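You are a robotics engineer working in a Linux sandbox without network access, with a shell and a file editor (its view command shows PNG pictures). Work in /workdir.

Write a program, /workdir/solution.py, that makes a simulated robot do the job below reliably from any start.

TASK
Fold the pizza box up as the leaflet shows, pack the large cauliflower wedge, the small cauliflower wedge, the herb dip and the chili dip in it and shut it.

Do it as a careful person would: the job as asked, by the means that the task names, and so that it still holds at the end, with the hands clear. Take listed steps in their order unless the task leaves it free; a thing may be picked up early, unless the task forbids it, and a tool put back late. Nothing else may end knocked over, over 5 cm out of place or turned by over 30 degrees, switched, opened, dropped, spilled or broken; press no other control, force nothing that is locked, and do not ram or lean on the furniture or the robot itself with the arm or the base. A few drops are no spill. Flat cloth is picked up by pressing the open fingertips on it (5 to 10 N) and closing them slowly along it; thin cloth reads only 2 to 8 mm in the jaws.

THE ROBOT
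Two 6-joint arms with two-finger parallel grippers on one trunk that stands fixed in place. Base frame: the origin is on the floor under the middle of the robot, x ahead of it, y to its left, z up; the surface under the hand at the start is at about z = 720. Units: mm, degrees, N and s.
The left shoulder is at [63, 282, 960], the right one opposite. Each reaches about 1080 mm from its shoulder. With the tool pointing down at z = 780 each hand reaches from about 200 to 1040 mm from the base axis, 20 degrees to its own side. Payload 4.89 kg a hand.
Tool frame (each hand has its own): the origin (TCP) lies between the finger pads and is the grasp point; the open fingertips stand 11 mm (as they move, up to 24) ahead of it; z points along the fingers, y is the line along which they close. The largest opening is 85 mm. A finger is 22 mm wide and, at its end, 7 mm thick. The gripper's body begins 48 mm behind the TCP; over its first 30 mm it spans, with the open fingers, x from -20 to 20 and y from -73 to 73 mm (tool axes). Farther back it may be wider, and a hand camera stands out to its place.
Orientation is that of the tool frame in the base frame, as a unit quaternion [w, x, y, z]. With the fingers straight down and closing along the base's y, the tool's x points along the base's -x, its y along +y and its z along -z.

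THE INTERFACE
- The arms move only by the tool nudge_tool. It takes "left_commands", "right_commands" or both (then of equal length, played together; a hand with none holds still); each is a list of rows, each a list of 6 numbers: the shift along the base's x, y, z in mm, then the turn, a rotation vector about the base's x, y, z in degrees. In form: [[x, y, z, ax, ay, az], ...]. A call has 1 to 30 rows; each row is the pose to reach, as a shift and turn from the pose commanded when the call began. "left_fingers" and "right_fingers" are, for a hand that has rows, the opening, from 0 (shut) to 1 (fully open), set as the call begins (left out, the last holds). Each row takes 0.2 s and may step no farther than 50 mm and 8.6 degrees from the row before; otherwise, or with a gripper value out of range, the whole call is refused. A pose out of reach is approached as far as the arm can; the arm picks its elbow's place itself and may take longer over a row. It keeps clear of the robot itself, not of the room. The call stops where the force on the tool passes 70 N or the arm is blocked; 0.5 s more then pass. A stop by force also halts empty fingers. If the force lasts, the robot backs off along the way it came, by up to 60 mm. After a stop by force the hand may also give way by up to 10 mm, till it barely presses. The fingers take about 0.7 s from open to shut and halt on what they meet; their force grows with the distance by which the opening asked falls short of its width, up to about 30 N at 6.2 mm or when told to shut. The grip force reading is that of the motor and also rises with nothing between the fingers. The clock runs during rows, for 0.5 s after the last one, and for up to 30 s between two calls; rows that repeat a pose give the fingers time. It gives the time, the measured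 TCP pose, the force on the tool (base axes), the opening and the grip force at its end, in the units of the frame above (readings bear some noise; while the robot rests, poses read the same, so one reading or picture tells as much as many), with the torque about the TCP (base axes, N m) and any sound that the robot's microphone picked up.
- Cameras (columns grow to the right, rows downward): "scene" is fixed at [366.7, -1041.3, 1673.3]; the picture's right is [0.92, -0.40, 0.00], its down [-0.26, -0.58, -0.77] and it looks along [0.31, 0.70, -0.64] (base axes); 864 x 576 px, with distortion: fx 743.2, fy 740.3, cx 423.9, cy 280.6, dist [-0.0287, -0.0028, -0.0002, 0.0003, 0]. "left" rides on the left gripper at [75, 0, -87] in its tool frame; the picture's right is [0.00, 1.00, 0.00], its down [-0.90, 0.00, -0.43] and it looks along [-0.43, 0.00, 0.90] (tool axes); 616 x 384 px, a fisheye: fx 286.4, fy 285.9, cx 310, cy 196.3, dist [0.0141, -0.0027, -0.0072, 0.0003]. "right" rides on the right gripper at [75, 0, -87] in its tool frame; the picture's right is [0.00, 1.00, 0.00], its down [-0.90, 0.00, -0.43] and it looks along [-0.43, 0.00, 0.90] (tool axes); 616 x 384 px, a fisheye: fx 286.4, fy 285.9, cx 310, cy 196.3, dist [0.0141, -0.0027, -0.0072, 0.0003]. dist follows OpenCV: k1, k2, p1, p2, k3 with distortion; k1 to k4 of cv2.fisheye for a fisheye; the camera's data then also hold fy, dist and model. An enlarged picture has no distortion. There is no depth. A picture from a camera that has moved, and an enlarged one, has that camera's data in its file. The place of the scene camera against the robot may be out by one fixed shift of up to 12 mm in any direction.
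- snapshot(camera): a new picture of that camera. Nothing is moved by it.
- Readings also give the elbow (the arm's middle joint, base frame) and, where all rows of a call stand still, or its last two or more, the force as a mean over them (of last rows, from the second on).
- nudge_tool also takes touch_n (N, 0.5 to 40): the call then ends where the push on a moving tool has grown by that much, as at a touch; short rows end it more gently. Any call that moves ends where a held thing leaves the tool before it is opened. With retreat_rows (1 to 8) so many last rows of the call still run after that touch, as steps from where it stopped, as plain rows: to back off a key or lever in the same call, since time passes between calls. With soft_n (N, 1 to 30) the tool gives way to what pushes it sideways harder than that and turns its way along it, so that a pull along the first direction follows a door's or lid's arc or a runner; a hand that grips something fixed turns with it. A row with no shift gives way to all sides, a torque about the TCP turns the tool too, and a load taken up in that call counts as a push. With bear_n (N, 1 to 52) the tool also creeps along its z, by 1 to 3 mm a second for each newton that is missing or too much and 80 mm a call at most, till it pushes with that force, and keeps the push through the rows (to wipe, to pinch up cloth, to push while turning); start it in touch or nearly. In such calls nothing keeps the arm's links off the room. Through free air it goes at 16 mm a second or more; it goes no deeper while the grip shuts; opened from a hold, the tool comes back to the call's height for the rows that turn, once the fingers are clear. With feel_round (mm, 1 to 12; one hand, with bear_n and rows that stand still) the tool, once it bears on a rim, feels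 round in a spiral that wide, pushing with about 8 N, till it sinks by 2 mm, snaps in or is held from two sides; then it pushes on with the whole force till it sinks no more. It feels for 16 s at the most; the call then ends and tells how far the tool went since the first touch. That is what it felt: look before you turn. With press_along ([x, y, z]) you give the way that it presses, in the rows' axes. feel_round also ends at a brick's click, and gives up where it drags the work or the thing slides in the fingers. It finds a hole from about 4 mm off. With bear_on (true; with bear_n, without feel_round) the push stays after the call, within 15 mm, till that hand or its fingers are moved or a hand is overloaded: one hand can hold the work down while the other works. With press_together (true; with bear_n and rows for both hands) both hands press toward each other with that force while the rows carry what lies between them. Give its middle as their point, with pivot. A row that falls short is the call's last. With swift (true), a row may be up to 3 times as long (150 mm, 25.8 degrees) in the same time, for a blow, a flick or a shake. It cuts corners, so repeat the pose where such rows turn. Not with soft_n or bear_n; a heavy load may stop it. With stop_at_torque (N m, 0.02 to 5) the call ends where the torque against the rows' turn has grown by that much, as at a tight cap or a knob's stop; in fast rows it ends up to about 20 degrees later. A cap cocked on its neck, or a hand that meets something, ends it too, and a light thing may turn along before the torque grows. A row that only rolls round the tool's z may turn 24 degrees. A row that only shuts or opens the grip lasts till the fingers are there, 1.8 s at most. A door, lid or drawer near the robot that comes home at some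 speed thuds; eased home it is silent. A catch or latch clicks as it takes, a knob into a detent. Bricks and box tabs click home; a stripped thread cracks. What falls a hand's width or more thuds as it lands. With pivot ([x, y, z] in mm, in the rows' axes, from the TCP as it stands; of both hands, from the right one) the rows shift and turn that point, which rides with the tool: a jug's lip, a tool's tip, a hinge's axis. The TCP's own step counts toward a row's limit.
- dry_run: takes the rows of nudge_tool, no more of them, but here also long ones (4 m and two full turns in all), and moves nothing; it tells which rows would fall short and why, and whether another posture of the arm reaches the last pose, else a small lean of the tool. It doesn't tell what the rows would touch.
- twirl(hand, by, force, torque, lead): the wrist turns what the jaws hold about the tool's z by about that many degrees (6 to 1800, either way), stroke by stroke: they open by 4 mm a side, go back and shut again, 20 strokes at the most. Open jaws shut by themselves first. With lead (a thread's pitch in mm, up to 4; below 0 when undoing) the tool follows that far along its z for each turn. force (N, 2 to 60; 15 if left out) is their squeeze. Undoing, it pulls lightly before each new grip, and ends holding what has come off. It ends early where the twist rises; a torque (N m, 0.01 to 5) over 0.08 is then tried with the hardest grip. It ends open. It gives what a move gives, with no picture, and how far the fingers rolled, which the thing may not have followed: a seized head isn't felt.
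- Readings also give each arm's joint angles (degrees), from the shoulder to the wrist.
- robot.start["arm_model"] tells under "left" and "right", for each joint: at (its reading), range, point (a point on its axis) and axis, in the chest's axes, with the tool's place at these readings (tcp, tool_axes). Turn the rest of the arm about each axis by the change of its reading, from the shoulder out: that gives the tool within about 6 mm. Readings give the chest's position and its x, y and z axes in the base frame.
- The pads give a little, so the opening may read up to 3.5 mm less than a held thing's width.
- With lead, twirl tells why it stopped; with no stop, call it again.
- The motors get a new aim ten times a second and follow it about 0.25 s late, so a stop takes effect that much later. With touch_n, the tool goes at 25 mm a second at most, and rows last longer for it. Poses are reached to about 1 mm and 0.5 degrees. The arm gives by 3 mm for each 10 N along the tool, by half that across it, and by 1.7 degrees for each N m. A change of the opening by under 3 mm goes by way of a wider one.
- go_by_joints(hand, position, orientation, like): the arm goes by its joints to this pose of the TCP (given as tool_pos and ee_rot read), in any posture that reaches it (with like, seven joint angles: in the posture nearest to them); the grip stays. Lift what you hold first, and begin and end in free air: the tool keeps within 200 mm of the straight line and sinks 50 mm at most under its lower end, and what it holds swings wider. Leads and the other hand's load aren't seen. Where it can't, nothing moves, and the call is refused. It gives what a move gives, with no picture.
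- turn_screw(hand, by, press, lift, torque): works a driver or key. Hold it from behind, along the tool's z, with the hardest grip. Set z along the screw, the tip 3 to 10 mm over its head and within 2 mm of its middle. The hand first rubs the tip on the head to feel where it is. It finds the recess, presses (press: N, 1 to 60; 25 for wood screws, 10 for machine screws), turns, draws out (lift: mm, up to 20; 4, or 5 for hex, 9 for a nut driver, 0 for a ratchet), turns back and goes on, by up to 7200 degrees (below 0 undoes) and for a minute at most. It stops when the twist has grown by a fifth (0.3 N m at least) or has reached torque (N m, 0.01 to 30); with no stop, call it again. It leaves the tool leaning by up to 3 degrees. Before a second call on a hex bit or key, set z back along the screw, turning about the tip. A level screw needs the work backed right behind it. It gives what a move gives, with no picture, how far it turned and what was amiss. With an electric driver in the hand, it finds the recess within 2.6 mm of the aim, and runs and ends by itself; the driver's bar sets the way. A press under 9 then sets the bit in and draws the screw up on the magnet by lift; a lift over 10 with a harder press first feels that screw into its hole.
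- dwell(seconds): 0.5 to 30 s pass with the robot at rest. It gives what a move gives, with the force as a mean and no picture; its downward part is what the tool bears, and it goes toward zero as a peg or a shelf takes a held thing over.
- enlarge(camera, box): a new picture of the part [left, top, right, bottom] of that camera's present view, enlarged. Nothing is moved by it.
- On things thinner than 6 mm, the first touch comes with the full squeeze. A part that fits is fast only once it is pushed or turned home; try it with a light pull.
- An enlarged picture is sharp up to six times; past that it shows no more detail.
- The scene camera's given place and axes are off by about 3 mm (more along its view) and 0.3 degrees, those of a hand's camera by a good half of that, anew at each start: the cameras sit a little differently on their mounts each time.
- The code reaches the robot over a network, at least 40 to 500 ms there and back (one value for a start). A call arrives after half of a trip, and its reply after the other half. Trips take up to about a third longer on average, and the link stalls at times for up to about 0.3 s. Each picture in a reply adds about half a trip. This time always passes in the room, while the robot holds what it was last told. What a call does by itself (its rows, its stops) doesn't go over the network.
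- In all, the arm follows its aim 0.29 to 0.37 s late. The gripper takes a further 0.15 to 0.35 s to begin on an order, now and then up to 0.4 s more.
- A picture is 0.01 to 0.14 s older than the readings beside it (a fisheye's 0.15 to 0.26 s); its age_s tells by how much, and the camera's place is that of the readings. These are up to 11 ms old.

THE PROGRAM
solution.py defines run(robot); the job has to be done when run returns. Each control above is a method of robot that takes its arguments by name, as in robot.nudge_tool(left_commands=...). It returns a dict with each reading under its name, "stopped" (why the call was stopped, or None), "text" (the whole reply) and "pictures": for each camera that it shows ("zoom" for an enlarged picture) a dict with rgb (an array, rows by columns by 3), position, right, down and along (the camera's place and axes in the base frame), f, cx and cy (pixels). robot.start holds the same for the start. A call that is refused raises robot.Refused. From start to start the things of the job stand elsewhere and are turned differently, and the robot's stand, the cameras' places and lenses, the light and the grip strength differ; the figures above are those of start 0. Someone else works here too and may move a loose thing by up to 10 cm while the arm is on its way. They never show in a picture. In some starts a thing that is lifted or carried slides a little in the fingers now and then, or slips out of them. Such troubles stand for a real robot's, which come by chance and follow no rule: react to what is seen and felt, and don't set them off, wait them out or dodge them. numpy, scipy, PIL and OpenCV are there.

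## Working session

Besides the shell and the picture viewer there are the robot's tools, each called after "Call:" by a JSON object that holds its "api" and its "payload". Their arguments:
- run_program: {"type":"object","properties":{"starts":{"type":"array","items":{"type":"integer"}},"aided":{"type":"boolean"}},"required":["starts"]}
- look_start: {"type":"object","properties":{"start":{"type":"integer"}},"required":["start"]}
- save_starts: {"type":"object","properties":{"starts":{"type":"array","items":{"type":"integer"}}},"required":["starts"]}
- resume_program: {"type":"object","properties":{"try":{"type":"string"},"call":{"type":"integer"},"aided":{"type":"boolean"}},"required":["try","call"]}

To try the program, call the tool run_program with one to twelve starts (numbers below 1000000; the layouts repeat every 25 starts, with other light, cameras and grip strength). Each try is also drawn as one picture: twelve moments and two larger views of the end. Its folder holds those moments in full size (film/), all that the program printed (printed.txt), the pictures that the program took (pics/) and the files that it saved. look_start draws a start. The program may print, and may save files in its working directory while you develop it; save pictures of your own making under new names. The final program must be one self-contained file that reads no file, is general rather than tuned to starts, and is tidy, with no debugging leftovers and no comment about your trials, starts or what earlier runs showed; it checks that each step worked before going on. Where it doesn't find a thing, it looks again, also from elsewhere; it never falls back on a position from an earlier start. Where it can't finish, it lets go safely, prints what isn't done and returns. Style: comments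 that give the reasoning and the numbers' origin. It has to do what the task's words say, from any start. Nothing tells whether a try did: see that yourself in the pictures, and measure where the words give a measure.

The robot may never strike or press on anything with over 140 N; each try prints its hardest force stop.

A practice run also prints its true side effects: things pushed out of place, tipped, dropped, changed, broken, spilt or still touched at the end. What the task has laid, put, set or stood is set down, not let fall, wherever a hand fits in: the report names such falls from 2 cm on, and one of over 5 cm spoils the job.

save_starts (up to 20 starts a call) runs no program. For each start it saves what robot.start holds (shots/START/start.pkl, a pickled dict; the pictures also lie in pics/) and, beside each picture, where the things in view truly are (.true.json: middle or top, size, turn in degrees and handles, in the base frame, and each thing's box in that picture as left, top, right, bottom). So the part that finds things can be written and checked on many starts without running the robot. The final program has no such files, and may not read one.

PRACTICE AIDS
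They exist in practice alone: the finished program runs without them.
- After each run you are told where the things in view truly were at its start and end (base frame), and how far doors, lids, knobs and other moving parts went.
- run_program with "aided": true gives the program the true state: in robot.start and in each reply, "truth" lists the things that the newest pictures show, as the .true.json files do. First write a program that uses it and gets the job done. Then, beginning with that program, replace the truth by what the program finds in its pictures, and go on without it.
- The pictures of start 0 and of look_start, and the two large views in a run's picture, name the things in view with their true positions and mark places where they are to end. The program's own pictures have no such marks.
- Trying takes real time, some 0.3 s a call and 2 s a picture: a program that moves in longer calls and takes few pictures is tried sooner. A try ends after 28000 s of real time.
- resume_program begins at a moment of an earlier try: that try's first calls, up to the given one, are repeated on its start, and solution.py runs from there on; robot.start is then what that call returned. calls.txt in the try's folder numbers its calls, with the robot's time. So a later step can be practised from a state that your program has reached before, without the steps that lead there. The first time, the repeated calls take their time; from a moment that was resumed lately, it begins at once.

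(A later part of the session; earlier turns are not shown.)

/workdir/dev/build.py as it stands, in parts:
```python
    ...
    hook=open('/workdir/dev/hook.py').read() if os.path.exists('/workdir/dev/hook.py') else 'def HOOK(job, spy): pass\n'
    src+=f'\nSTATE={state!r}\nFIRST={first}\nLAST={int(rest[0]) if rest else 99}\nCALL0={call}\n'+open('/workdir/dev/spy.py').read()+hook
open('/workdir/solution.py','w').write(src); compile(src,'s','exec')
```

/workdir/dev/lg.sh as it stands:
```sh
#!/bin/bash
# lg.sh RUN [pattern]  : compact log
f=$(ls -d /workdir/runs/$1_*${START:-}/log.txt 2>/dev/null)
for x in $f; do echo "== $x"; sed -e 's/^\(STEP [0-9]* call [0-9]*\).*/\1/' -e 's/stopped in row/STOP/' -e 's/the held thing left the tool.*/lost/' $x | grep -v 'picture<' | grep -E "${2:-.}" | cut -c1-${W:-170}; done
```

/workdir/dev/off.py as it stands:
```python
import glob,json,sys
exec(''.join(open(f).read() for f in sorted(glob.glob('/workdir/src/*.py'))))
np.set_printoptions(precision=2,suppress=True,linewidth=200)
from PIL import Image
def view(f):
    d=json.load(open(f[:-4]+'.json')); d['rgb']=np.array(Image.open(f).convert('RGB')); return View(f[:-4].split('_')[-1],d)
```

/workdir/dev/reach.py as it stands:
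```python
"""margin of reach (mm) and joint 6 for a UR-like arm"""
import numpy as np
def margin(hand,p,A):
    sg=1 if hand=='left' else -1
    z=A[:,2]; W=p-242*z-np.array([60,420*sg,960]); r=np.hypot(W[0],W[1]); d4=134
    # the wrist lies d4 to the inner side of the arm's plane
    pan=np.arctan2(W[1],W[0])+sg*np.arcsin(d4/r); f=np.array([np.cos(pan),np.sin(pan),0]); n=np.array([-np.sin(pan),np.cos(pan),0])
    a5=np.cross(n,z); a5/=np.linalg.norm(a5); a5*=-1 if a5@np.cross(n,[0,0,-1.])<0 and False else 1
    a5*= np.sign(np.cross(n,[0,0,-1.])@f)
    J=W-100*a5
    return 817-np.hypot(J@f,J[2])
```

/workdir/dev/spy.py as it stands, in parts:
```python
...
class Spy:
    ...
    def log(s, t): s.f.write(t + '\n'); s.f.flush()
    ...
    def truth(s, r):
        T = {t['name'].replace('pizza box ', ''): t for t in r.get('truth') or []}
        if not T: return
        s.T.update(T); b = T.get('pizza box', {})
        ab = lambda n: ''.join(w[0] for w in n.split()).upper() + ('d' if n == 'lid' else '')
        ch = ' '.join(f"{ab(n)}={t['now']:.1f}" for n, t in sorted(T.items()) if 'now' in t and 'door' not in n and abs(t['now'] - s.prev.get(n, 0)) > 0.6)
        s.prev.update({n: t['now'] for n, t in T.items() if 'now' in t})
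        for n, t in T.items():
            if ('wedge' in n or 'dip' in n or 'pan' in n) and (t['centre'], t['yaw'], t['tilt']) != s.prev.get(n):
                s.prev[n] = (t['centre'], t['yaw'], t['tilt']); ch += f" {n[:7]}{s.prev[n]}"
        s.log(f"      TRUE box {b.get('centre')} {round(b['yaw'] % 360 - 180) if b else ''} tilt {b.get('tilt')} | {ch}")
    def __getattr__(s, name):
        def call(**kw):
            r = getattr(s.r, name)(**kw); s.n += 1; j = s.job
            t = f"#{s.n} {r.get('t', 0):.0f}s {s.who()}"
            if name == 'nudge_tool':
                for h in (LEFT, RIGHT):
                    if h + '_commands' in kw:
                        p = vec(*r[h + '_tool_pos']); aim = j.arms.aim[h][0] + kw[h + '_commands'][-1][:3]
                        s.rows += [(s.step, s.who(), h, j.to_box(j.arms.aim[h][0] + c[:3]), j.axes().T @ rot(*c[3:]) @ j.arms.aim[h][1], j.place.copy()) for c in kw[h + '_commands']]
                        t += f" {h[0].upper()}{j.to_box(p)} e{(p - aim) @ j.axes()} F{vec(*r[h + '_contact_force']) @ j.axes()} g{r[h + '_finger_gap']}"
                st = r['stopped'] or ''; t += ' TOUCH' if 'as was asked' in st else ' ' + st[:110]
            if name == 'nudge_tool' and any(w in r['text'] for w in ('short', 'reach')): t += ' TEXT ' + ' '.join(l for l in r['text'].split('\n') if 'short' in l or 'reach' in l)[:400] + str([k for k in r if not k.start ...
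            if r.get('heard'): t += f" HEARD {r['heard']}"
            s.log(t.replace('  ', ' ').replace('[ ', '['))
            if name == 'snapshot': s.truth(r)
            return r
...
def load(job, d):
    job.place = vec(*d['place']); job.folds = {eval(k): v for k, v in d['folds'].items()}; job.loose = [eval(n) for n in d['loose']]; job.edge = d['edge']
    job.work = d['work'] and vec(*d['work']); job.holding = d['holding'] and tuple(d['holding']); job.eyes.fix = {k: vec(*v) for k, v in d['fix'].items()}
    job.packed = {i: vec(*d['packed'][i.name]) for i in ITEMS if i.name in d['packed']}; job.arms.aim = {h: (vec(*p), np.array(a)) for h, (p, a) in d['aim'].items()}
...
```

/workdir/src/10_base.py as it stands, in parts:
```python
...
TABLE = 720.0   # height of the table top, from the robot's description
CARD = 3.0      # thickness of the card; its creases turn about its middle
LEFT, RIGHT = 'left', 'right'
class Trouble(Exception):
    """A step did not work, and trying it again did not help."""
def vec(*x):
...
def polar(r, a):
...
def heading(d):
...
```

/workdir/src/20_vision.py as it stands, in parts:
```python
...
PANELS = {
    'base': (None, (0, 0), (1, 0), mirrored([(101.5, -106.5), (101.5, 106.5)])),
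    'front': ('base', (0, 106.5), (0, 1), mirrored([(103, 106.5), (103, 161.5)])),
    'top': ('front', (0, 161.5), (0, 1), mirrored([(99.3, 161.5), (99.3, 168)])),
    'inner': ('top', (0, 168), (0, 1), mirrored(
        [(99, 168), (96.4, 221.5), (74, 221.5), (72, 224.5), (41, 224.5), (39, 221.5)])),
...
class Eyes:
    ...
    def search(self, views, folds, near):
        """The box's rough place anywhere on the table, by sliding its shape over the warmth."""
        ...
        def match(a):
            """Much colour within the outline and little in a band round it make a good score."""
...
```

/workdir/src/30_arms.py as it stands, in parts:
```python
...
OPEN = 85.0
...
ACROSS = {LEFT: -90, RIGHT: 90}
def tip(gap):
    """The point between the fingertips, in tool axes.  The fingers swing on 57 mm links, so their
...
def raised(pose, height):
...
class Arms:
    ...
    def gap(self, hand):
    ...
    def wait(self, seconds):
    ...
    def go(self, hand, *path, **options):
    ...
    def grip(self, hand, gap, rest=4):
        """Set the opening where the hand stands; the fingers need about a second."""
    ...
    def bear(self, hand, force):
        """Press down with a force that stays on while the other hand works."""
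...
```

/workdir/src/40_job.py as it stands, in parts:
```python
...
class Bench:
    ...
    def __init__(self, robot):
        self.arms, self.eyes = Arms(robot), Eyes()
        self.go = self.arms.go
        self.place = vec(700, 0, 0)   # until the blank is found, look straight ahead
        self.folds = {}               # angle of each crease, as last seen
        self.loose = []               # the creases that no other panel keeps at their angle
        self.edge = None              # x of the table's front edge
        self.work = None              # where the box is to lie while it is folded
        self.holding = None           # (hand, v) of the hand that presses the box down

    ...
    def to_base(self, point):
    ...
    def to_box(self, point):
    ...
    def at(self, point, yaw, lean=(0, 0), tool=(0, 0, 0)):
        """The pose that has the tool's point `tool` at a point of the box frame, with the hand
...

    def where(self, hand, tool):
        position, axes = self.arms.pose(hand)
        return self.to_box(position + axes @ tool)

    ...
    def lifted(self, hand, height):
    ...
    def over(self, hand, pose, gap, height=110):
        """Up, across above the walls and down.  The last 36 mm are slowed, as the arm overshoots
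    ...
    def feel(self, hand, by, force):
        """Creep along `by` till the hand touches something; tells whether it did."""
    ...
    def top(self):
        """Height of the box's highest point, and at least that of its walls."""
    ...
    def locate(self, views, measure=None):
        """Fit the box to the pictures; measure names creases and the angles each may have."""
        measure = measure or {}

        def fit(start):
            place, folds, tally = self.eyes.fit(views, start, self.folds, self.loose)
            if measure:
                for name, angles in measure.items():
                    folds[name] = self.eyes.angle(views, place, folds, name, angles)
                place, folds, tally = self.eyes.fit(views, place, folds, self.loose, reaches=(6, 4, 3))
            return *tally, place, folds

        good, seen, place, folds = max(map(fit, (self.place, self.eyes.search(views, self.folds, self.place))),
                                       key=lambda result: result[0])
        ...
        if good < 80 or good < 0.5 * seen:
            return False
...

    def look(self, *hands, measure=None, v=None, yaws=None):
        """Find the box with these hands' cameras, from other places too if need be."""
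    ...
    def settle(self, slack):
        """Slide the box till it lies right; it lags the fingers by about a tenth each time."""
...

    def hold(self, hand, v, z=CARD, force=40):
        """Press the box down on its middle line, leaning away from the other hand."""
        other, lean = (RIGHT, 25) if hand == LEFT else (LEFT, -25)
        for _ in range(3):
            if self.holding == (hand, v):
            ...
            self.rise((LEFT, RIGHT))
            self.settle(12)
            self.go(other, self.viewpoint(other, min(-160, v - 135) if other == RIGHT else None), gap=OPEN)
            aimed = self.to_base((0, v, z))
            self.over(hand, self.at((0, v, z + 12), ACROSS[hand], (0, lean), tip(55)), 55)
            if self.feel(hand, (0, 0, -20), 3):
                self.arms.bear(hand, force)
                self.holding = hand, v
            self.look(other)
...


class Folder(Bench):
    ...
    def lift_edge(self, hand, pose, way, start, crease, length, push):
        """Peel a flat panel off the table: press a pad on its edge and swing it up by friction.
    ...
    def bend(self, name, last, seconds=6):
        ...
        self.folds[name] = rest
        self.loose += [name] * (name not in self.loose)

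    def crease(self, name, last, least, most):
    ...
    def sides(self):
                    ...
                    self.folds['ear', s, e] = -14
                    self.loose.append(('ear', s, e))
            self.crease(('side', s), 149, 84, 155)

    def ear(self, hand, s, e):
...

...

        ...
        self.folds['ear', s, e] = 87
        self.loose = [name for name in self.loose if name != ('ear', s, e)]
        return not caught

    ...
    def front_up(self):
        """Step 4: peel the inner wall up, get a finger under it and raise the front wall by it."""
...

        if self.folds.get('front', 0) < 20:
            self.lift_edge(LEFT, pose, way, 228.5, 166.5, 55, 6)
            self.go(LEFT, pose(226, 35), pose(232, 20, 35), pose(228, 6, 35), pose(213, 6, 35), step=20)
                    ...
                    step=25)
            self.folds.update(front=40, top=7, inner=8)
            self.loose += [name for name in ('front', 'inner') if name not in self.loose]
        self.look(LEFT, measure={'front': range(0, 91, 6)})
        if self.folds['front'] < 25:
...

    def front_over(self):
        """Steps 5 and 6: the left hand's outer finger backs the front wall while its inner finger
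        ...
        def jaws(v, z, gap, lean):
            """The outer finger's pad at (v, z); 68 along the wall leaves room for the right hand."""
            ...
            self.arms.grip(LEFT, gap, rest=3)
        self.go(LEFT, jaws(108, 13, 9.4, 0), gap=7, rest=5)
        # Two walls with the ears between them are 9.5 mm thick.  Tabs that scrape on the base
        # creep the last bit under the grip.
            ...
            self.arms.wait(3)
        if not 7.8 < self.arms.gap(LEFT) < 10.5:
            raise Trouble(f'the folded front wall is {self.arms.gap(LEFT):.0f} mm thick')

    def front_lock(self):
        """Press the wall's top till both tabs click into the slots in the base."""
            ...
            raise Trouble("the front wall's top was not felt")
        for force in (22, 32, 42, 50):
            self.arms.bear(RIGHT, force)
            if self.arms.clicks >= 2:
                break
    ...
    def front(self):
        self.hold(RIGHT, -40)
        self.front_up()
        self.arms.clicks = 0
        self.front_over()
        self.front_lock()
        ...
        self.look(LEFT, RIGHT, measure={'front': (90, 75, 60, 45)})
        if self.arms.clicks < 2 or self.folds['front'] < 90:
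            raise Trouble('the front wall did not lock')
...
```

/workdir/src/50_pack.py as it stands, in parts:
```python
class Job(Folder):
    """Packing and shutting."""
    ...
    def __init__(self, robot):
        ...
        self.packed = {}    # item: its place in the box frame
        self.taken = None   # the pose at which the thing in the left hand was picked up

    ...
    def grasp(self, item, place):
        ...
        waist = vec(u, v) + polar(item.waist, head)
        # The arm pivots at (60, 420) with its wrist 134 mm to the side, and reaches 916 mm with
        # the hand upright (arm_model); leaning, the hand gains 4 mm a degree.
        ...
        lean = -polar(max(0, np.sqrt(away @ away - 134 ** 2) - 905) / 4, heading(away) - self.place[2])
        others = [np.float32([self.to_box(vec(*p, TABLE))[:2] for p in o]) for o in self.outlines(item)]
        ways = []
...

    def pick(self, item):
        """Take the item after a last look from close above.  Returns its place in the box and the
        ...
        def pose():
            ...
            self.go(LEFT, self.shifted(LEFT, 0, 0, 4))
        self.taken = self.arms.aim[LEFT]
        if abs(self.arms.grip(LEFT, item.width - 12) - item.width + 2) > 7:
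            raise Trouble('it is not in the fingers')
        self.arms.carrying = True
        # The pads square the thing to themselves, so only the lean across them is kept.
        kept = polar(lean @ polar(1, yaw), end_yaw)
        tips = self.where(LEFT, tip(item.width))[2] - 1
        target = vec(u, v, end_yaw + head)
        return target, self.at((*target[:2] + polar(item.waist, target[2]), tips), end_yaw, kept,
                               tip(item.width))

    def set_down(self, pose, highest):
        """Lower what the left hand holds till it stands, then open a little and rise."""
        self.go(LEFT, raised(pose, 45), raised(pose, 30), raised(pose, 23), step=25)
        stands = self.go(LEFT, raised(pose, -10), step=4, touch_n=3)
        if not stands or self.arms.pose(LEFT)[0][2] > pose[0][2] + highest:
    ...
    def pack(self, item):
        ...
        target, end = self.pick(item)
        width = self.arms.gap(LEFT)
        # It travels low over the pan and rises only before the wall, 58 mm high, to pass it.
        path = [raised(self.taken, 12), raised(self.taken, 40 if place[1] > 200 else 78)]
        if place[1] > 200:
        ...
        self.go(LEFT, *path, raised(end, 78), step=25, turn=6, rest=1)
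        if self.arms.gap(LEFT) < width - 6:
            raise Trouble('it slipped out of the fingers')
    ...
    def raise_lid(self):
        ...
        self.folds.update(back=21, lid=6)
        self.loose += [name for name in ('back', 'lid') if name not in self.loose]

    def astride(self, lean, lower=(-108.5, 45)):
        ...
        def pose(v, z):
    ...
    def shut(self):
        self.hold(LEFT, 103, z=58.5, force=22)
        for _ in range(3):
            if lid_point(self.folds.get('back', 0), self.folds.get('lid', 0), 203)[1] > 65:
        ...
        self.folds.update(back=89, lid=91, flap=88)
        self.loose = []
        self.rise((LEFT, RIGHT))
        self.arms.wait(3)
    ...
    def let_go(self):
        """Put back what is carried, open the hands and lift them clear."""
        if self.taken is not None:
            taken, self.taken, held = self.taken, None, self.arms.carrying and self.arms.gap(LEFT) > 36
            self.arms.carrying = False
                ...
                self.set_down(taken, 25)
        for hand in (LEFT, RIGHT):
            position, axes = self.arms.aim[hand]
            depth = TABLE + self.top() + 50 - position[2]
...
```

```bash
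cd /workdir; for d in runs/052_* runs/053_*; do echo -n "$(basename $d):$(grep -c 'wait<front_over' $d/log.txt) "; done; echo; START=start27 W=60 dev/lg.sh 053 'TRUE|STEP' | awk '{print $1,$2,$3,$4,$6}' | uniq | tr '\n' ';' | sed 's/TRUE box//g'; python3 - <<'E'
p='/workdir/src/40_job.py'; s=open(p).read()
old=s[s.index("        # Two walls with the ears between them are 9.5 mm thick."):s.index("        if not 7.8 < self.arms.gap(LEFT) < 10.5:")]
new='''        # Two walls with the ears between them are 9.5 mm thick.  Where the tabs jam on the base,
        # leaning out raises the inner pad, whose friction lifts them; they creep on under the grip.
        for _ in range(8):
            if self.arms.gap(LEFT) < 10.5:
                break
            self.go(LEFT, jaws(108, 13, self.arms.gap(LEFT), 10), turn=3, rest=12)
            self.go(LEFT, jaws(108, 13, self.arms.gap(LEFT), 0), turn=3, rest=12)
'''
s=s.replace(old,new)
s=s.replace('''    def hold(self, hand, v, z=CARD, force=40):
        """Press the box down on its middle line, leaning away from the other hand."""''','''    def hold(self, hand, v, z=CARD, force=40, slack=12):
        """Press the box down on its middle line, leaning away from the other hand.  A box that
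        has strayed by more than slack is slid back first."""''')
s=s.replace("            self.settle(12)\n","            self.settle(slack)\n")
open(p,'w').write(s)
p='/workdir/src/50_pack.py'; s=open(p).read()
s=s.replace("        self.hold(LEFT, 103, z=58.5, force=22)\n","        # The packed box is shut where it lies: its base has no room left for a sliding finger.\n        self.hold(LEFT, 103, z=58.5, force=22, slack=np.inf)\n")
open(p,'w').write(s)
E
python3 dev/build.py res 053_start30 3 3
```

```text
052_start10:0 052_start11:0 052_start3:1 052_start4:4 052_start5:2 052_start6:0 052_start7:0 052_start9:3 053_start25:0 053_start26:8 053_start27:3 053_start28:2 053_start29:0 053_start30:8 053_start7:2 053_start8:0 
== /workdir/runs/053_start27/log.txt   ;STEP 0 call 0 ; [724.0, -69.0, 0; [665.0, -97.0, 2; [655.0, -101.0, 0; [653.0, -102.0, 0;STEP 1 call 53 ; [653.0, -102.0, 0; [654.0, -102.0, 0; [653.0, -103.0, 0;STEP 2 call 84 ; [654.0, -103.0, 0; [655.0, -103.0, 0;STEP 3 call 121 ; [655.0, -104.0, 0; [656.0, -103.0, 0;STEP 4 call 162 ; [656.0, -104.0, 0; [657.0, -103.0, 0;STEP 5 call 189 ; [660.0, -104.0, -1; [661.0, -105.0, -1;STEP 6 call 230 ; [661.0, -104.0, -1;STEP 7 call 255 ; [661.0, -104.0, -1;STEP 8 call 274 ; [661.0, -104.0, -1;STEP 9 call 292 ; [661.0, -104.0, -1;STEP 10 call 310 ; [654.0, -105.0, -1; [655.0, -107.0, -1; [655.0, -103.0, -1;STEP 11 call 359 ;053_start30 call 121
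```

```bash
cd /workdir; sed -i 's/self.go(LEFT, jaws(108, 13, self.arms.gap(LEFT), 0), turn=3, rest=12)/self.go(LEFT, jaws(108, 13, 9.4, 0), turn=3, rest=8)/' src/40_job.py; python3 dev/build.py res 053_start30 3 3
```

```text
053_start30 call 121
```

Call:
{"api": "resume_program", "payload": {"try": "053_start30", "call": 121, "aided": true}}

```text
start 30: the program ran to its end; ended at 427 s after 48 calls; force stops 0; side effects: none; picture: runs/054_start30/film.png
truly, at the start (base frame, mm): pizza box middle [741.0, -101.0, 721.0], turned -176.0 degrees; large cauliflower wedge middle [821.0, 223.0, 734.0], turned -95.0 degrees; pizza box inside top [741.0, -103.0, 723.0], turned -176.0 degrees; small cauliflower wedge middle [909.0, 215.0, 734.0], turned 85.0 degrees; herb dip middle [730.0, 271.0, 734.0], turned -95.0 degrees; chili dip middle [723.0, 189.0, 734.0], turned -95.0 degrees; small sheet pan middle [816.0, 223.0, 725.0], turned -95.0 degrees; pizza box right back ear middle [621.0, -242.0, 721.0], turned to 0.0 degrees (shut 90.0, open 0.0); pizza box inner wall middle [729.0, 94.0, 721.0], turned to 0.0 degrees (shut 90.0, open 0.0); pizza box back wall middle [750.0, -235.0, 721.0], turned to -0.0 degrees (shut 90.0, open 0.0); pizza box right lid wing middle [639.0, -375.0, 721.0], turned to 0.0 degrees (shut 90.0, open 0.0); pizza box wall top middle [731.0, 64.0, 721.0], turned to -0.0 degrees (shut 90.0, open 0.0); pizza box lid middle [758.0, -364.0, 721.0], turned to 0.0 degrees (shut 90.0, open 0.0); pizza box right side middle [612.0, -109.0, 721.0], turned to 0.0 degrees (shut 90.0, open 0.0); pizza box front wall middle [733.0, 33.0, 721.0], turned to -0.0 degrees (shut 90.0, open 0.0); pizza box right front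 ear middle [604.0, 23.0, 721.0], turned to -0.0 degrees (shut 90.0, open 0.0)
truly, at the end (base frame, mm): pizza box middle [705.0, -129.0, 722.0], turned 180.0 degrees; large cauliflower wedge middle [821.0, 223.0, 734.0], turned -95.0 degrees; pizza box inside top [705.0, -131.0, 723.0], turned 180.0 degrees; small cauliflower wedge middle [909.0, 215.0, 734.0], turned 85.0 degrees; herb dip middle [730.0, 271.0, 734.0], turned -95.0 degrees; chili dip middle [723.0, 189.0, 734.0], turned -95.0 degrees; pizza box wall top middle [705.0, -25.0, 776.0], turned to 94.9 degrees (shut 90.0, open 0.0); pizza box front wall middle [705.0, -22.0, 749.0], turned to 89.5 degrees (shut 90.0, open 0.0); pizza box inner wall middle [705.0, -29.0, 749.0], turned to 84.4 degrees (shut 90.0, open 0.0); pizza box left back ear middle [777.0, -234.0, 749.0], turned to 86.5 degrees (shut 90.0, open 0.0); pizza box right front ear middle [633.0, -25.0, 749.0], turned to 89.6 degrees (shut 90.0, open 0.0); pizza box back wall middle [704.0, -263.0, 722.0], turned to -0.2 degrees (shut 90.0, open 0.0); pizza box left side middle [806.0, -129.0, 749.0], turned to 89.9 degrees (shut 90.0, open 0.0); pizza box right back ear middle [632.0, -233.0, 749.0], turned to 86.6 degrees (shut 90.0, open 0.0); pizza box lid middle [704.0, -392.0, 721.0], turned to 0.1 degrees (shut 90.0, open 0.0); pizza box left lid wing middle [822.0, -396.0, 722.0], turned to 0.1 degrees (shut 90.0, open 0.0)
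truly, parts that move: pizza box right back ear turns from 90 (shut) to 0 (open) degrees: 0 at the start, -25.1 to 147.9 on the way, 86.6 at the end; pizza box inner wall turns from 90 (shut) to 0 (open) degrees: 0 at the start, 0 to 109.4 on the way, 84.4 at the end; pizza box back wall turns from 90 (shut) to 0 (open) degrees: -0 at the start, -0.9 to 0.3 on the way, -0.2 at the end; pizza box right lid wing turns from 90 (shut) to 0 (open) degrees: 0 at the start, 0 to 0.2 on the way, 0.1 at the end; pizza box wall top turns from 90 (shut) to 0 (open) degrees: -0 at the start, -0 to 97.3 on the way, 94.9 at the end; pizza box lid turns from 90 (shut) to 0 (open) degrees: 0 at the start, -0.2 to 0.1 on the way, 0.1 at the end; pizza box right side turns from 90 (shut) to 0 (open) degrees: 0 at the start, 0 to 145.3 on the way, 89.8 at the end; pizza box front wall turns from 90 (shut) to 0 (open) degrees: -0 at the start, -0 to 90.5 on the way, 89.5 at the end
ok
```

```bash
cd /workdir; W=135 dev/lg.sh 054 'front_over|front_lock|TRUE'
```

```text
== /workdir/runs/054_start30/log.txt
      TRUE box [704.0, -129.0, 721.0] 0 tilt 0 | FW=38.4 IW=8.4 LBE=86.6 LFE=86.2 LS=87.7 RBE=86.6 RFE=86.1 RS=85.7 WT=6.6 large c([821
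#134 334s front_over<front L[69.9 223.3 52.6] e[1.9 0.1 0.1] F[-0.4 -0.5 0.2] g53.8 
#135 338s front_over<front L[68.8 114.6 76. ] e[0.8 1.2 1.6] F[1. 2.5 2.5] g54.5 
#136 342s front_over<front L[68.5 87.9 53.3] e[0.5 -0.8 2.9] F[0.2 1.1 3.3] g54.7 
#137 344s front_over<front L[68. 90.8 49.7] e[-0. -1.5 2.1] F[0.1 -1.8 3.3] g54.7 
#138 346s grip<front_over<front L[67.9 92. 49.3] e[-0.1 -0.3 1.7] F[1.3 1.1 3.3] g43.9 
#139 348s front_over<front L[67.6 91.9 46.1] e[-0.4 -3.4 5.7] F[1.3 -2.4 2. ] g45.8 STOP 2 (left hand): lost
#140 349s front_over<front L[67.7 96. 41.8] e[-0.3 0.7 1.4] F[-0.8 -4.7 2. ] g42.9 
#141 351s grip<front_over<front L[67.8 96. 40.9] e[-0.2 0.7 0.5] F[-1. -4.2 1.3] g31.5 
#142 352s front_over<front L[67.7 98.9 39. ] e[-0.3 0.2 2.2] F[-1.3 -2.6 3.5] g31.5 
#143 355s grip<front_over<front L[67.9 97.8 37.9] e[-0.1 -0.9 1.1] F[1.2 -7.3 2.2] g24.0 
#144 356s front_over<front L[67.6 98.6 38.2] e[-0.4 -4.1 1.3] F[1.3 -14.1  2.2] g24.0 
#145 358s grip<front_over<front L[67.5 99.3 38. ] e[-0.5 -3.4 1.1] F[-0.9 -11.8  1. ] g23.5 
#146 360s front_over<front L[67.7 101.  38.2] e[-0.3 -2.3 1.3] F[-1.5 -10.8  2. ] g20.6 
#147 364s front_over<front L[68.1 106.3 38.9] e[0.1 4.3 0.7] F[-0.8 7.4 2.5] g15.2 
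#148 367s front_over<front L[68.2 103.  39. ] e[0.2 -0.3 2.1] F[-1.9 -3.8 5. ] g14.6 
#149 371s front_over<front L[68. 106.3 38.2] e[0. 1.3 0.4] F[-0.2 -0.  0.9] g14.6 
#150 375s front_over<front L[68.4 104.  38.1] e[0.4 0.7 1.2] F[-1.3 -0.3 2.7] g12.6 
#151 379s front_over<front L[68. 106.4 37.6] e[0.  0.4 -0. ] F[2.5 -2.3 0.9] g15.1 
#152 382s front_over<front L[68. 104.4 37.7] e[-0.  1.1 0.8] F[-0.4 1.9 3.6] g11.6 
#153 386s front_over<front L[68. 106.5 37.2] e[0.  0. -0.3] F[-0.9 -0.5 -0.2] g15.2 
#154 390s front_over<front L[68.4 105.  37.4] e[0.4 1.7 0.5] F[-2.4 1.7 2.8] g10.6 
#155 394s front_over<front L[68.2 106.4 37.4] e[0.2 -0.6 -0. ] F[1.8 -3.1 1. ] g15.2 
#156 397s front_over<front L[68.2 104.9 37.1] e[0.2 1.6 0.2] F[-0.1 3.6 1. ] g10.3 
#157 399s unload<front_lock<front R[-2.5 -46.3 28.7] e[-0.2 0.4 -2.6] F[-0.  0.3 0.7] g53.4 STOP 6 (right hand): lost
#158 401s unload<front_lock<front R[-1.9 -46.9 31.2] e[0.4 -0.2 -0.1] F[0. -0.2 -0.5] g55.2 
#159 405s front_lock<front R[-65.5 97.7 92.2] e[0.5 0.3 -0.2] F[-0.9 -0.2 0.5] g0.0 
#160 407s feel<front_lock<front R[-65.6 97.6 84.8] e[0.3 0.1 7.5] F[0.1 -0.6 0.6] g0.0 TOUCH
#161 409s bear<front_lock<front R[-65.4 97.7 83.3] e[0.5 0.2 -1.5] F[-4.9 -4.3 21.8] g0.0 HEARD click, click
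#162 412s grip<front_lock<front L[68.4 104.2 37.3] e[0.4 0.9 0.4] F[-0.1 -0.3 -1.6] g29.8 
#163 414s bear<front_lock<front R[-65.3 97.6 81.9] e[0.6 0.1 10. ] F[-5.7 -3.1 35.3] g0.0 
#164 419s wait<front_lock<front
#165 421s unload<front_lock<front R[-66.7 97.6 91. ] e[-0.8 0.1 1.1] F[-0.2 -0.1 -0.6] g0.0 
      TRUE box [705.0, -129.0, 722.0] 0 tilt 0 | FW=89.5 IW=84.4 LFE=89.6 LS=89.9 RFE=89.6 WT=94.9
      TRUE box [705.0, -129.0, 722.0] 0 tilt 0 | 
```

```bash
cd /workdir; python3 - <<'E'
p='/workdir/src/40_job.py'; s=open(p).read()
old=s[s.index("        self.go(LEFT, jaws(108, 13, 9.4, 0), gap=7, rest=5)"):s.index("    def front_lock(self):")]
new='''        self.go(LEFT, jaws(108, 13, 9.4, 0), gap=0, rest=5)
        # Two walls with the ears between them are 9.5 mm thick.  Tabs that scrape on the base
        # creep the last bit under the full grip, which can take half a minute.
        for _ in range(30):
            if self.arms.gap(LEFT) < 10:
                break
            self.arms.wait(3)
        if not 7.3 < self.arms.gap(LEFT) < 10.5:
            raise Trouble(f'the folded front wall is {self.arms.gap(LEFT):.0f} mm thick')
        # A lighter pinch lets the inner wall glide down into its slots.
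        self.arms.grip(LEFT, 7)

'''
s=s.replace(old,new)
s=s.replace("for force in (22, 32, 42, 50):","for force in (22, 32, 42, 50, 50, 50):")
open(p,'w').write(s)
p='/workdir/dev/spy.py'; s=open(p).read()
s=s.replace("            if r.get('heard')","            if name == 'dwell': t += f\" gL{r['left_finger_gap']} gR{r['right_finger_gap']}\"\n            if r.get('heard')")
open(p,'w').write(s)
E
python3 dev/build.py res 053_start30 3 3
```

```text
053_start30 call 121
```

Call:
{"api": "resume_program", "payload": {"try": "053_start30", "call": 121, "aided": true}}

```text
start 30: the program ran to its end; ended at 425 s after 47 calls; force stops 0; side effects: none; picture: runs/055_start30/film.png
truly, at the start (base frame, mm): pizza box middle [741.0, -101.0, 721.0], turned -176.0 degrees; large cauliflower wedge middle [821.0, 223.0, 734.0], turned -95.0 degrees; pizza box inside top [741.0, -103.0, 723.0], turned -176.0 degrees; small cauliflower wedge middle [909.0, 215.0, 734.0], turned 85.0 degrees; herb dip middle [730.0, 271.0, 734.0], turned -95.0 degrees; chili dip middle [723.0, 189.0, 734.0], turned -95.0 degrees; small sheet pan middle [816.0, 223.0, 725.0], turned -95.0 degrees; pizza box right back ear middle [621.0, -242.0, 721.0], turned to 0.0 degrees (shut 90.0, open 0.0); pizza box inner wall middle [729.0, 94.0, 721.0], turned to 0.0 degrees (shut 90.0, open 0.0); pizza box back wall middle [750.0, -235.0, 721.0], turned to -0.0 degrees (shut 90.0, open 0.0); pizza box right lid wing middle [639.0, -375.0, 721.0], turned to 0.0 degrees (shut 90.0, open 0.0); pizza box wall top middle [731.0, 64.0, 721.0], turned to -0.0 degrees (shut 90.0, open 0.0); pizza box lid middle [758.0, -364.0, 721.0], turned to 0.0 degrees (shut 90.0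, open 0.0); pizza box right side middle [612.0, -109.0, 721.0], turned to 0.0 degrees (shut 90.0, open 0.0); pizza box front wall middle [733.0, 33.0, 721.0], turned to -0.0 degrees (shut 90.0, open 0.0); pizza box right front ear middle [604.0, 23.0, 721.0], turned to -0.0 degrees (shut 90.0, open 0.0)
truly, at the end (base frame, mm): pizza box middle [706.0, -129.0, 722.0], turned -180.0 degrees; large cauliflower wedge middle [821.0, 223.0, 734.0], turned -95.0 degrees; pizza box inside top [706.0, -130.0, 723.0], turned -180.0 degrees; small cauliflower wedge middle [909.0, 215.0, 734.0], turned 85.0 degrees; herb dip middle [730.0, 271.0, 734.0], turned -95.0 degrees; chili dip middle [723.0, 189.0, 734.0], turned -95.0 degrees; pizza box wall top middle [706.0, -25.0, 776.0], turned to 94.9 degrees (shut 90.0, open 0.0); pizza box left back ear middle [778.0, -233.0, 749.0], turned to 86.5 degrees (shut 90.0, open 0.0); pizza box front wall middle [706.0, -22.0, 749.0], turned to 89.5 degrees (shut 90.0, open 0.0); pizza box inner wall middle [706.0, -29.0, 749.0], turned to 84.4 degrees (shut 90.0, open 0.0); pizza box back wall middle [706.0, -263.0, 722.0], turned to -0.1 degrees (shut 90.0, open 0.0); pizza box right front ear middle [633.0, -25.0, 749.0], turned to 89.6 degrees (shut 90.0, open 0.0); pizza box right back ear middle [633.0, -233.0, 749.0], turned to 86.6 degrees (shut 90.0, open 0.0); pizza box left side middle [807.0, -128.0, 749.0], turned to 90.0 degrees (shut 90.0, open 0.0); pizza box lid middle [706.0, -392.0, 721.0], turned to 0.1 degrees (shut 90.0, open 0.0); pizza box left lid wing middle [825.0, -395.0, 722.0], turned to 0.1 degrees (shut 90.0, open 0.0)
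truly, parts that move: pizza box right back ear turns from 90 (shut) to 0 (open) degrees: 0 at the start, 0 to 86.7 on the way, 86.6 at the end; pizza box inner wall turns from 90 (shut) to 0 (open) degrees: 0 at the start, 0 to 108.8 on the way, 84.4 at the end; pizza box back wall turns from 90 (shut) to 0 (open) degrees: -0 at the start, -0.9 to 0.3 on the way, -0.1 at the end; pizza box right lid wing turns from 90 (shut) to 0 (open) degrees: 0 at the start, 0 to 0 on the way, 0 at the end; pizza box wall top turns from 90 (shut) to 0 (open) degrees: -0 at the start, -0 to 97.6 on the way, 94.9 at the end; pizza box lid turns from 90 (shut) to 0 (open) degrees: 0 at the start, -0.2 to 0.1 on the way, 0.1 at the end; pizza box right side turns from 90 (shut) to 0 (open) degrees: 0 at the start, 0 to 90.3 on the way, 89.8 at the end; pizza box front wall turns from 90 (shut) to 0 (open) degrees: -0 at the start, -0 to 90.5 on the way, 89.5 at the end
ok
```

```bash
cd /workdir; W=135 dev/lg.sh 055 'front_over|front_lock|TRUE' | tail -22
```

```text
#145 360s grip<front_over<front L[67.4 99.5 38.4] e[-0.6 -3.2 1.5] F[0.9 -9.6 1.8] g22.5 
#146 363s front_over<front L[67.5 100.5 38.3] e[-0.5 -2.8 1.4] F[0.2 -8.4 3.2] g20.2 
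#147 366s wait<front_over<front gL19.6 gR60.8
#148 370s wait<front_over<front gL17.7 gR60.8
#149 374s wait<front_over<front gL17.2 gR60.8
#150 378s wait<front_over<front gL16.4 gR60.8
#151 381s wait<front_over<front gL15.7 gR60.8
#152 385s wait<front_over<front gL15.2 gR60.8
#153 389s wait<front_over<front gL14.4 gR60.8
#154 393s wait<front_over<front gL9.5 gR60.8
#155 395s grip<front_over<front L[67.9 105.2 38.5] e[-0.1 1.9 1.6] F[-0.3 2.2 0.4] g9.5 
#156 397s unload<front_lock<front R[-2.6 -46.6 28.7] e[-0.3 0.4 -2.4] F[-0.3 0.1 0.1] g54.9 STOP 7 (right hand): lost
#157 399s unload<front_lock<front R[-2. -47.1 30.5] e[0.3 -0.1 -0.6] F[0.2 0.4 0.7] g54.9 
#158 404s front_lock<front R[-67.1 97.6 92.6] e[-1.  0.1 0.2] F[0.1 0. 0.5] g0.2 
#159 405s feel<front_lock<front R[-66.9 97.4 84.5] e[-0.6 -0.1 7.1] F[0.1 -0.6 -0.4] g0.2 TOUCH
#160 408s bear<front_lock<front R[-66.9 97.3 83.2] e[-0.6 -0.2 -1.3] F[-4.9 -3.2 22.3] g0.2 HEARD click, click
#161 410s grip<front_lock<front L[68.4 104.8 38.5] e[0.4 1.5 1.6] F[-0.1 0.8 0. ] g30.0 
#162 412s bear<front_lock<front R[-66.6 97.7 81.9] e[-0.3 0.2 10.1] F[-6.8 -2.4 36.1] g0.2 
#163 417s wait<front_lock<front gL30.0 gR0.2
#164 419s unload<front_lock<front R[-66.6 96.5 89.5] e[-0.3 -1. -0.4] F[-0.1 -0.3 0.1] g0.2 
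      TRUE box [706.0, -129.0, 722.0] 0 tilt 0 | FW=89.5 IW=84.4 LFE=89.6 LS=90.0 RFE=89.6 WT=94.9
      TRUE box [706.0, -129.0, 722.0] 0 tilt 0 | 
```

```bash
cd /workdir; cat > /tmp/r2.py <<'E'
import pickle
exec(open('/workdir/dev/off.py').read()); exec(open('/workdir/dev/reach.py').read())
rows=pickle.load(open('/workdir/runs/053_start7/rows.pkl','rb'))
places=[(640,-75,0),(712,-135,0),(730,-135,0),(745,-135,0),(745,-75,0),(730,-165,0)]
res={}
for st,who,h,p,A,pl in rows:
    if st==0: continue
    k=(st if not 6<=st<=9 else 6,who.split('<')[0] if not who.startswith('over') else who[:14],h[0])
    m=[margin(h,vec(x,y,720)+p,A) for x,y,_ in places]
    res[k]=np.minimum(res.get(k,1e9),m)
print(places)
for k,m in res.items():
    if m.min()<25: print(k,m.round())
E
python3 /tmp/r2.py
```

```text
[(640, -75, 0), (712, -135, 0), (730, -135, 0), (745, -135, 0), (745, -75, 0), (730, -165, 0)]
(2, 'rise', 'l') [131.  40.  24.  10.  35.  10.]
(2, 'look', 'l') [140.  49.  33.  19.  45.  19.]
(2, 'over<ear<ears', 'l') [124.  35.  19.   5.  24.   7.]
(2, 'ear', 'l') [128.  36.  20.   7.  32.   6.]
(4, 'carry_lid', 'r') [88. 77. 63. 52. 15. 81.]
(5, 'over<hold<lid_', 'l') [101.   7.  -6. -17.  24. -27.]
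(5, 'feel', 'l') [103.   9.  -4. -15.  26. -25.]
(5, 'bear', 'l') [104.   9.  -4. -14.  26. -25.]
(6, 'unload', 'l') [104.  10.  -3. -14.  27. -24.]
(6, 'rise', 'l') [102.   8.  -5. -16.  25. -26.]
(6, 'look', 'l') [ 86.  -5. -18. -30.   5. -37.]
(6, 'survey', 'l') [104.  14.   0. -11.  22. -17.]
(6, 'over<pick<pack', 'l') [108.  30.  12.  -3.   4.   7.]
(6, 'pick', 'l') [107.  29.  11.  -3.   3.   7.]
(6, 'grip', 'l') [101.   6.  -8. -19.  11. -28.]
(6, 'pack', 'l') [ 93.  -1. -15. -26.   8. -34.]
(6, 'set_down', 'l') [ 93.  -1. -15. -26.  12. -35.]
(10, 'carry_lid', 'r') [87. 76. 63. 51. 13. 81.]
```

```bash
cd /workdir; python3 - <<'E'
p='/workdir/src/40_job.py'; s=open(p).read()
s=s.replace('''    def where(self, hand, tool):''','''    def leaning_in(self, point, lean=(0, 0)):
        """The lean, grown toward the left shoulder as far as that hand needs to reach (u, v).

        By arm_model the arm pivots at (60, 420), and its wrist runs 134 mm to the side and up to
        916 mm out, of which 16 are kept in hand.  A degree of lean shifts the wrist by 4.5 mm."""
        away = self.to_base((*point + 4.5 * vec(*lean), 0))[:2] - (60, 420)
        short = np.sqrt(away @ away - 134 ** 2) - 900
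        return lean - polar(max(0, short) / 4.5, heading(away) - self.place[2])

    def where(self, hand, tool):''')
s=s.replace('''        other, lean = (RIGHT, 25) if hand == LEFT else (LEFT, -25)
        for _ in range(3):''','''        other = RIGHT if hand == LEFT else LEFT
        for _ in range(3):''')
s=s.replace('''            self.over(hand, self.at((0, v, z + 12), ACROSS[hand], (0, lean), tip(55)), 55)''','''            lean = self.leaning_in(vec(0, v), (0, 25)) if hand == LEFT else (0, -25)
            self.over(hand, self.at((0, v, z + 12), ACROSS[hand], lean, tip(55)), 55)''')
open(p,'w').write(s)
p='/workdir/src/50_pack.py'; s=open(p).read()
old=s[s.index("        # The arm pivots at (60, 420) with its wrist"):s.index("        others = [np.float32(")]
s=s.replace(old,"        lean = self.leaning_in(waist)\n")
old=s[s.index("        # The pads square the thing to themselves"):s.index("    def set_down(")]
new='''        target = vec(u, v, end_yaw + head)
        end = target[:2] + polar(item.waist, target[2])
        # The pads square the thing to themselves, so only the lean across them is kept.
        end_lean = self.leaning_in(end, polar(lean @ polar(1, yaw), end_yaw))
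        tips = self.where(LEFT, tip(item.width))[2] - 1
        return target, self.at((*end, tips), end_yaw, end_lean, tip(item.width))

'''
s=s.replace(old,new)
open(p,'w').write(s)
E
cat > /tmp/r3.py <<'E'
exec(open('/workdir/dev/off.py').read()); exec(open('/workdir/dev/reach.py').read())
class R: start={h+k:v for h in('left','right') for k,v in (('_tool_pos',[500,0,1000]),('_ee_rot',[0,0,1,0]))}
j=Job(R())
for place in ((705,-100,0),(712,-135,0),(730,-135,0),(745,-135,0),(730,-165,0)):
    j.place=vec(*place); o=[]
    l=j.leaning_in(vec(0,-196),(0,25)); p=j.at((0,-196,3),-90,l,tip(55)); o+=[l,round(margin('left',*p)),round(margin('left',*raised(p,95)))]
    for k in((0,0),(0,-7)):
        l=j.leaning_in(vec(36,-55),k); p=j.at((36,-55,12),-90,l,tip(52)); o+=[l,round(margin('left',*p)),round(margin('left',*raised(p,88)))]
    l=j.leaning_in(vec(*j.to_box(vec(1040,230,720))[:2])); p=j.at((*j.to_box(vec(1040,230,720))[:2],12),-90,l,tip(52)); o+=[l,round(margin('left',*p)),round(margin('left',*raised(p,90)))]
    print(place,*o)
E
python3 /tmp/r3.py
```

```text
(705, -100, 0) [ 0. 25.] 39 36 [0. 0.] 35 26 [-0.34 -6.7 ] 16 7 [-19.46   3.77] 12 8
(712, -135, 0) [-0.43 25.42] 11 9 [-1.61  1.42] 17 8 [-5.05 -2.29] 17 9 [-19.46   3.77] 12 8
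(730, -135, 0) [-2.54 27.42] 9 8 [-3.93  3.39] 17 9 [-7.31 -0.36] 17 10 [-19.46   3.77] 12 8
(745, -135, 0) [-4.36 29.06] 6 6 [-5.92  5.01] 17 10 [-9.25  1.23] 17 10 [-19.46   3.77] 12 8
(730, -165, 0) [-5.81 30.8 ] 3 4 [-7.15  6.48] 17 10 [-10.48   2.97] 16 10 [-19.46   3.77] 12 8
```

```bash
cd /workdir; cat > dev/slips.py <<'E'
import sys,glob,re,numpy as np
for run in sorted(sum((glob.glob(f'/workdir/runs/{a}_*') for a in sys.argv[1:]),[])):
    L=open(run+'/log.txt').read().split('\n'); out=[]
    for i,l in enumerate(L):
        if 'grip<pick' in l: z0=float(re.search(r'L\[([^\]]*)\]',l)[1].split()[2]); g0=l.split(' g')[-1].strip()
        if re.match(r'#\d+ \d+s pack L',l) and 'TRUE' in L[i+2]:
            z=float(re.search(r'L\[([^\]]*)\]',l)[1].split()[2])
            for n,c,y,t in re.findall(r'(large|small|herb|chili)[^(\[]*\((\[[^\]]*\]), (-?[\d.]+), (\d+)',L[i+2]):
                c=eval(c)
                if c[2]>745: out.append(f'{n[0]}:dz={c[2]-734-(z-z0):.0f},t{t},g{g0}>{l.split(" g")[-1].strip()}')
    print(run[-11:],*out)
E
python3 dev/slips.py 050 052 053
```

```text
/050_start0 l:dz=-0,t0,g51.7>51.7 s:dz=-1,t14,g42.4>42.4 h:dz=-4,t0,g51.5>50.6 c:dz=0,t0,g51.4>51.4
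/050_start1 l:dz=-1,t0,g51.5>51.5 s:dz=-0,t0,g40.2>40.2 h:dz=0,t0,g51.2>51.2 c:dz=0,t0,g51.5>51.5
/050_start2 l:dz=-0,t0,g51.2>51.2 s:dz=-0,t0,g39.9>39.9 h:dz=0,t1,g51.2>50.8 c:dz=1,t0,g51.2>51.2
/050_start3 l:dz=-0,t0,g51.8>51.8 s:dz=0,t0,g40.2>40.2 h:dz=1,t0,g51.8>51.8 c:dz=1,t0,g51.7>51.7
052_start10 l:dz=-0,t0,g51.6>51.6 s:dz=-0,t0,g40.1>40.1 h:dz=0,t0,g51.7>51.7 c:dz=1,t0,g51.7>51.7
052_start11 l:dz=-0,t0,g51.6>51.6 s:dz=-1,t2,g40.0>40.0 h:dz=0,t0,g51.6>51.6 c:dz=0,t0,g51.4>51.4
/052_start3 l:dz=-0,t0,g51.6>51.6 s:dz=-0,t0,g40.7>40.7 h:dz=1,t0,g51.6>51.6 c:dz=1,t0,g51.5>51.5
/052_start4 l:dz=-1,t0,g51.9>51.9 s:dz=-0,t1,g40.3>40.3 h:dz=0,t0,g51.3>51.3 c:dz=0,t1,g51.5>51.5
/052_start5 l:dz=0,t0,g51.7>51.7 s:dz=-0,t0,g40.1>40.1 h:dz=1,t0,g51.6>51.6 c:dz=0,t1,g51.4>51.4
/052_start6 l:dz=0,t0,g51.5>51.5 s:dz=-0,t0,g40.2>40.2 h:dz=0,t1,g51.2>51.2 c:dz=0,t0,g51.5>51.5
/052_start7
/052_start9 l:dz=-0,t0,g51.6>51.6 s:dz=-0,t0,g40.2>40.2 h:dz=0,t0,g51.7>51.7 c:dz=1,t0,g51.4>51.4
053_start25 l:dz=-0,t0,g51.3>51.3 s:dz=-1,t14,g41.9>41.9 h:dz=1,t0,g51.3>51.3 c:dz=0,t0,g51.8>51.8
053_start26 l:dz=-0,t0,g51.5>51.5 s:dz=-0,t0,g40.1>40.1 h:dz=1,t0,g51.0>51.0 c:dz=1,t0,g51.1>51.1
053_start27 l:dz=-0,t0,g51.7>51.7 s:dz=-0,t0,g40.5>40.5 h:dz=1,t1,g51.2>51.2 c:dz=0,t0,g51.7>51.7
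053_start28 l:dz=-0,t0,g52.1>52.1 s:dz=0,t0,g40.2>40.2 h:dz=1,t0,g51.7>51.7 c:dz=0,t0,g51.5>51.5
053_start29 l:dz=-2,t3,g51.6>51.6 s:dz=-1,t0,g40.1>40.1 h:dz=0,t0,g51.4>51.4 c:dz=0,t1,g51.5>51.5
053_start30 l:dz=-1,t0,g52.0>52.0 s:dz=-0,t1,g40.3>40.3 h:dz=1,t0,g51.6>51.6 c:dz=0,t1,g51.8>51.8
/053_start7 l:dz=-2,t1,g51.6>51.6 s:dz=0,t2,g40.4>40.4 h:dz=1,t0,g51.4>51.4 c:dz=0,t0,g51.2>51.2
/053_start8 l:dz=-3,t6,g51.1>51.1 s:dz=-0,t0,g40.0>40.0 h:dz=0,t0,g51.6>51.6 c:dz=1,t0,g52.1>52.1
```

```bash
cd /workdir; python3 - <<'E'
p='/workdir/src/40_job.py'; s=open(p).read()
old=s[s.index("            self.over(hand, self.at((0, v, z + 12), ACROSS[hand], lean"):s.index("                self.arms.bear(hand, force)\n                self.holding")]
new='''            # From the walls' height down it goes by feel, in case the box has been moved meanwhile.
            self.over(hand, self.at((0, v, max(z, self.top(walls=True)) + 12), ACROSS[hand], lean, tip(55)), 55)
            if self.feel(hand, (0, 0, -80), 3) and abs(self.where(hand, tip(55))[2] - z) < 10:
'''
new=new.replace("max(z, self.top(walls=True)) + 12","70")
s=s.replace(old,new)
old=s[s.index("        if self.folds.get('front', 0) < 20:\n"):s.index("    def front_over(self):")]
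new='''        if self.folds.get('inner', 0) < 5:
            self.lift_edge(LEFT, pose, way, 228.5, 166.5, 55, 6)
            self.go(LEFT, pose(226, 35), step=20)
            self.folds['inner'] = 20
        else:
            self.over(LEFT, pose(240, 35), OPEN)
        self.go(LEFT, pose(232, 20, 35), pose(228, 6, 35), pose(213, 6, 35), step=20)
        # Pushed square to the card, the front wall's crease yields before the two above it.
        self.go(LEFT, *[pose(*vec(106.5, 1.5) + polar(r, t), 35) for t, r in (
            (8, 106), (16, 105.5), (24, 105), (35, 104), (50, 102), (65, 100), (80, 98), (95, 96))],
            step=15)
        self.go(LEFT, pose(130, 92, 35), pose(175, 82, 35), pose(235, 75, 40), pose(265, 75, 40),
                step=25)
        self.folds.update(front=40, top=7, inner=8)
        self.look(LEFT, measure={'front': range(0, 91, 6)})
        if self.folds['front'] < 25:
            raise Trouble('the front wall did not come up')

'''
s=s.replace(old,new)
s=s.replace("        self.folds.update(front=40, top=7, inner=8)\n","        self.folds.update(front=40, top=7, inner=8)\n        self.loose |= {'front', 'inner'}\n")
s=s.replace('''        self.front_up()
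        self.arms.clicks = 0
''','''        if self.folds.get('front', 0) < 25:
            self.front_up()
''')
s=s.replace("            if self.arms.clicks >= 2:","            if self.arms.clicks:").replace("if self.arms.clicks < 2 or self.folds['front'] < 90:","if not self.arms.clicks or self.folds['front'] < 90:")
s=s.replace("self.loose = []               # the","self.loose = set()            # the")
s=s.replace("        self.loose += [name] * (name not in self.loose)\n","        self.loose.add(name)\n")
s=s.replace("self.loose.append(('ear', s, e))","self.loose.add(('ear', s, e))")
s=s.replace("        self.loose = [name for name in self.loose if name != ('ear', s, e)]\n","        self.loose.discard(('ear', s, e))\n")
s=s.replace("        self.loose = []\n","        self.loose.clear()\n")
s=s.replace('''        measure = measure or {}

        def fit(start):
            place, folds, tally = self.eyes.fit(views, start, self.folds, self.loose)''','''        measure, free = measure or {}, [name for name in PANELS if name in self.loose]

        def fit(start):
            place, folds, tally = self.eyes.fit(views, start, self.folds, free)''')
s=s.replace("self.eyes.fit(views, place, folds, self.loose, reaches=(6, 4, 3))","self.eyes.fit(views, place, folds, free, reaches=(6, 4, 3))")
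open(p,'w').write(s)
p='/workdir/src/50_pack.py'; s=open(p).read()
s=s.replace("        self.loose += [name for name in ('back', 'lid') if name not in self.loose]\n","        self.loose |= {'back', 'lid'}\n").replace("        self.loose = []\n","        self.loose.clear()\n")
s=s.replace("        self.taken = None   # the pose at which the thing in the left hand was picked up","        self.taken = None   # the item in the left hand and the pose at which it was picked up")
old=s[s.index("        self.taken = self.arms.aim[LEFT]\n"):s.index("        target = vec(u, v, end_yaw + head)")]
new='''        self.arms.grip(LEFT, item.width - 12)
        if not self.has(item):
            raise Trouble('it is not in the fingers')
        self.taken, self.arms.carrying = (item, self.arms.aim[LEFT]), True
'''
s=s.replace(old,new)
s=s.replace('''    def pick(self, item):''','''    def has(self, item):
        """Whether the left hand's fingers, told to close 12 mm further, stand at the item's width.
        The pads give by about 2 mm."""
        return abs(self.arms.gap(LEFT) - item.width + 2) < 7

    def pick(self, item):''')
s=s.replace("        width = self.arms.gap(LEFT)\n","        _, start = self.taken\n").replace("[raised(self.taken, 12), raised(self.taken, 40 if","[raised(start, 12), raised(start, 40 if")
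s=s.replace("        if self.arms.gap(LEFT) < width - 6:","        if not self.has(item):")
old=s[s.index("        if self.taken is not None:\n"):s.index("        for hand in (LEFT, RIGHT):\n            position, axes")]
new='''        if self.taken:
            (item, start), self.taken, self.arms.carrying = self.taken, None, False
            self.arms.wait(1)
            if self.has(item):
                self.go(LEFT, self.lifted(LEFT, start[0][2] - TABLE + 78), raised(start, 78), step=25)
                self.set_down(start, 25)
'''
s=s.replace(old,new)
open(p,'w').write(s)
p='/workdir/dev/spy.py'; s=open(p).read()
s=s.replace("job.loose = [eval(n) for n in d['loose']]","job.loose = {eval(n) for n in d['loose']}")
open(p,'w').write(s)
E
grep -n "loose" src/*.py
cat > dev/hook.py <<'E'
def HOOK(job, spy):
    lock = job.front_lock; n = [0]
    def fl():
        n[0] += 1
        if n[0] == 1: raise Trouble('injected')
        lock()
    job.front_lock = fl
E
python3 dev/build.py res 053_start30 3 3
```

```text
src/40_job.py:18:        self.loose = set()            # the creases that no other panel keeps at their angle
src/40_job.py:105:        measure, free = measure or {}, [name for name in PANELS if name in self.loose]
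src/40_job.py:314:        self.loose.add(name)
src/40_job.py:334:                if ('ear', s, e) not in self.loose:
src/40_job.py:336:                    self.loose.add(('ear', s, e))
src/40_job.py:365:        self.loose.discard(('ear', s, e))
src/40_job.py:406:        self.loose |= {'front', 'inner'}
src/40_job.py:470:        self.loose.clear()
src/50_pack.py:220:        self.loose |= {'back', 'lid'}
src/50_pack.py:286:        self.loose.clear()
053_start30 call 121
```

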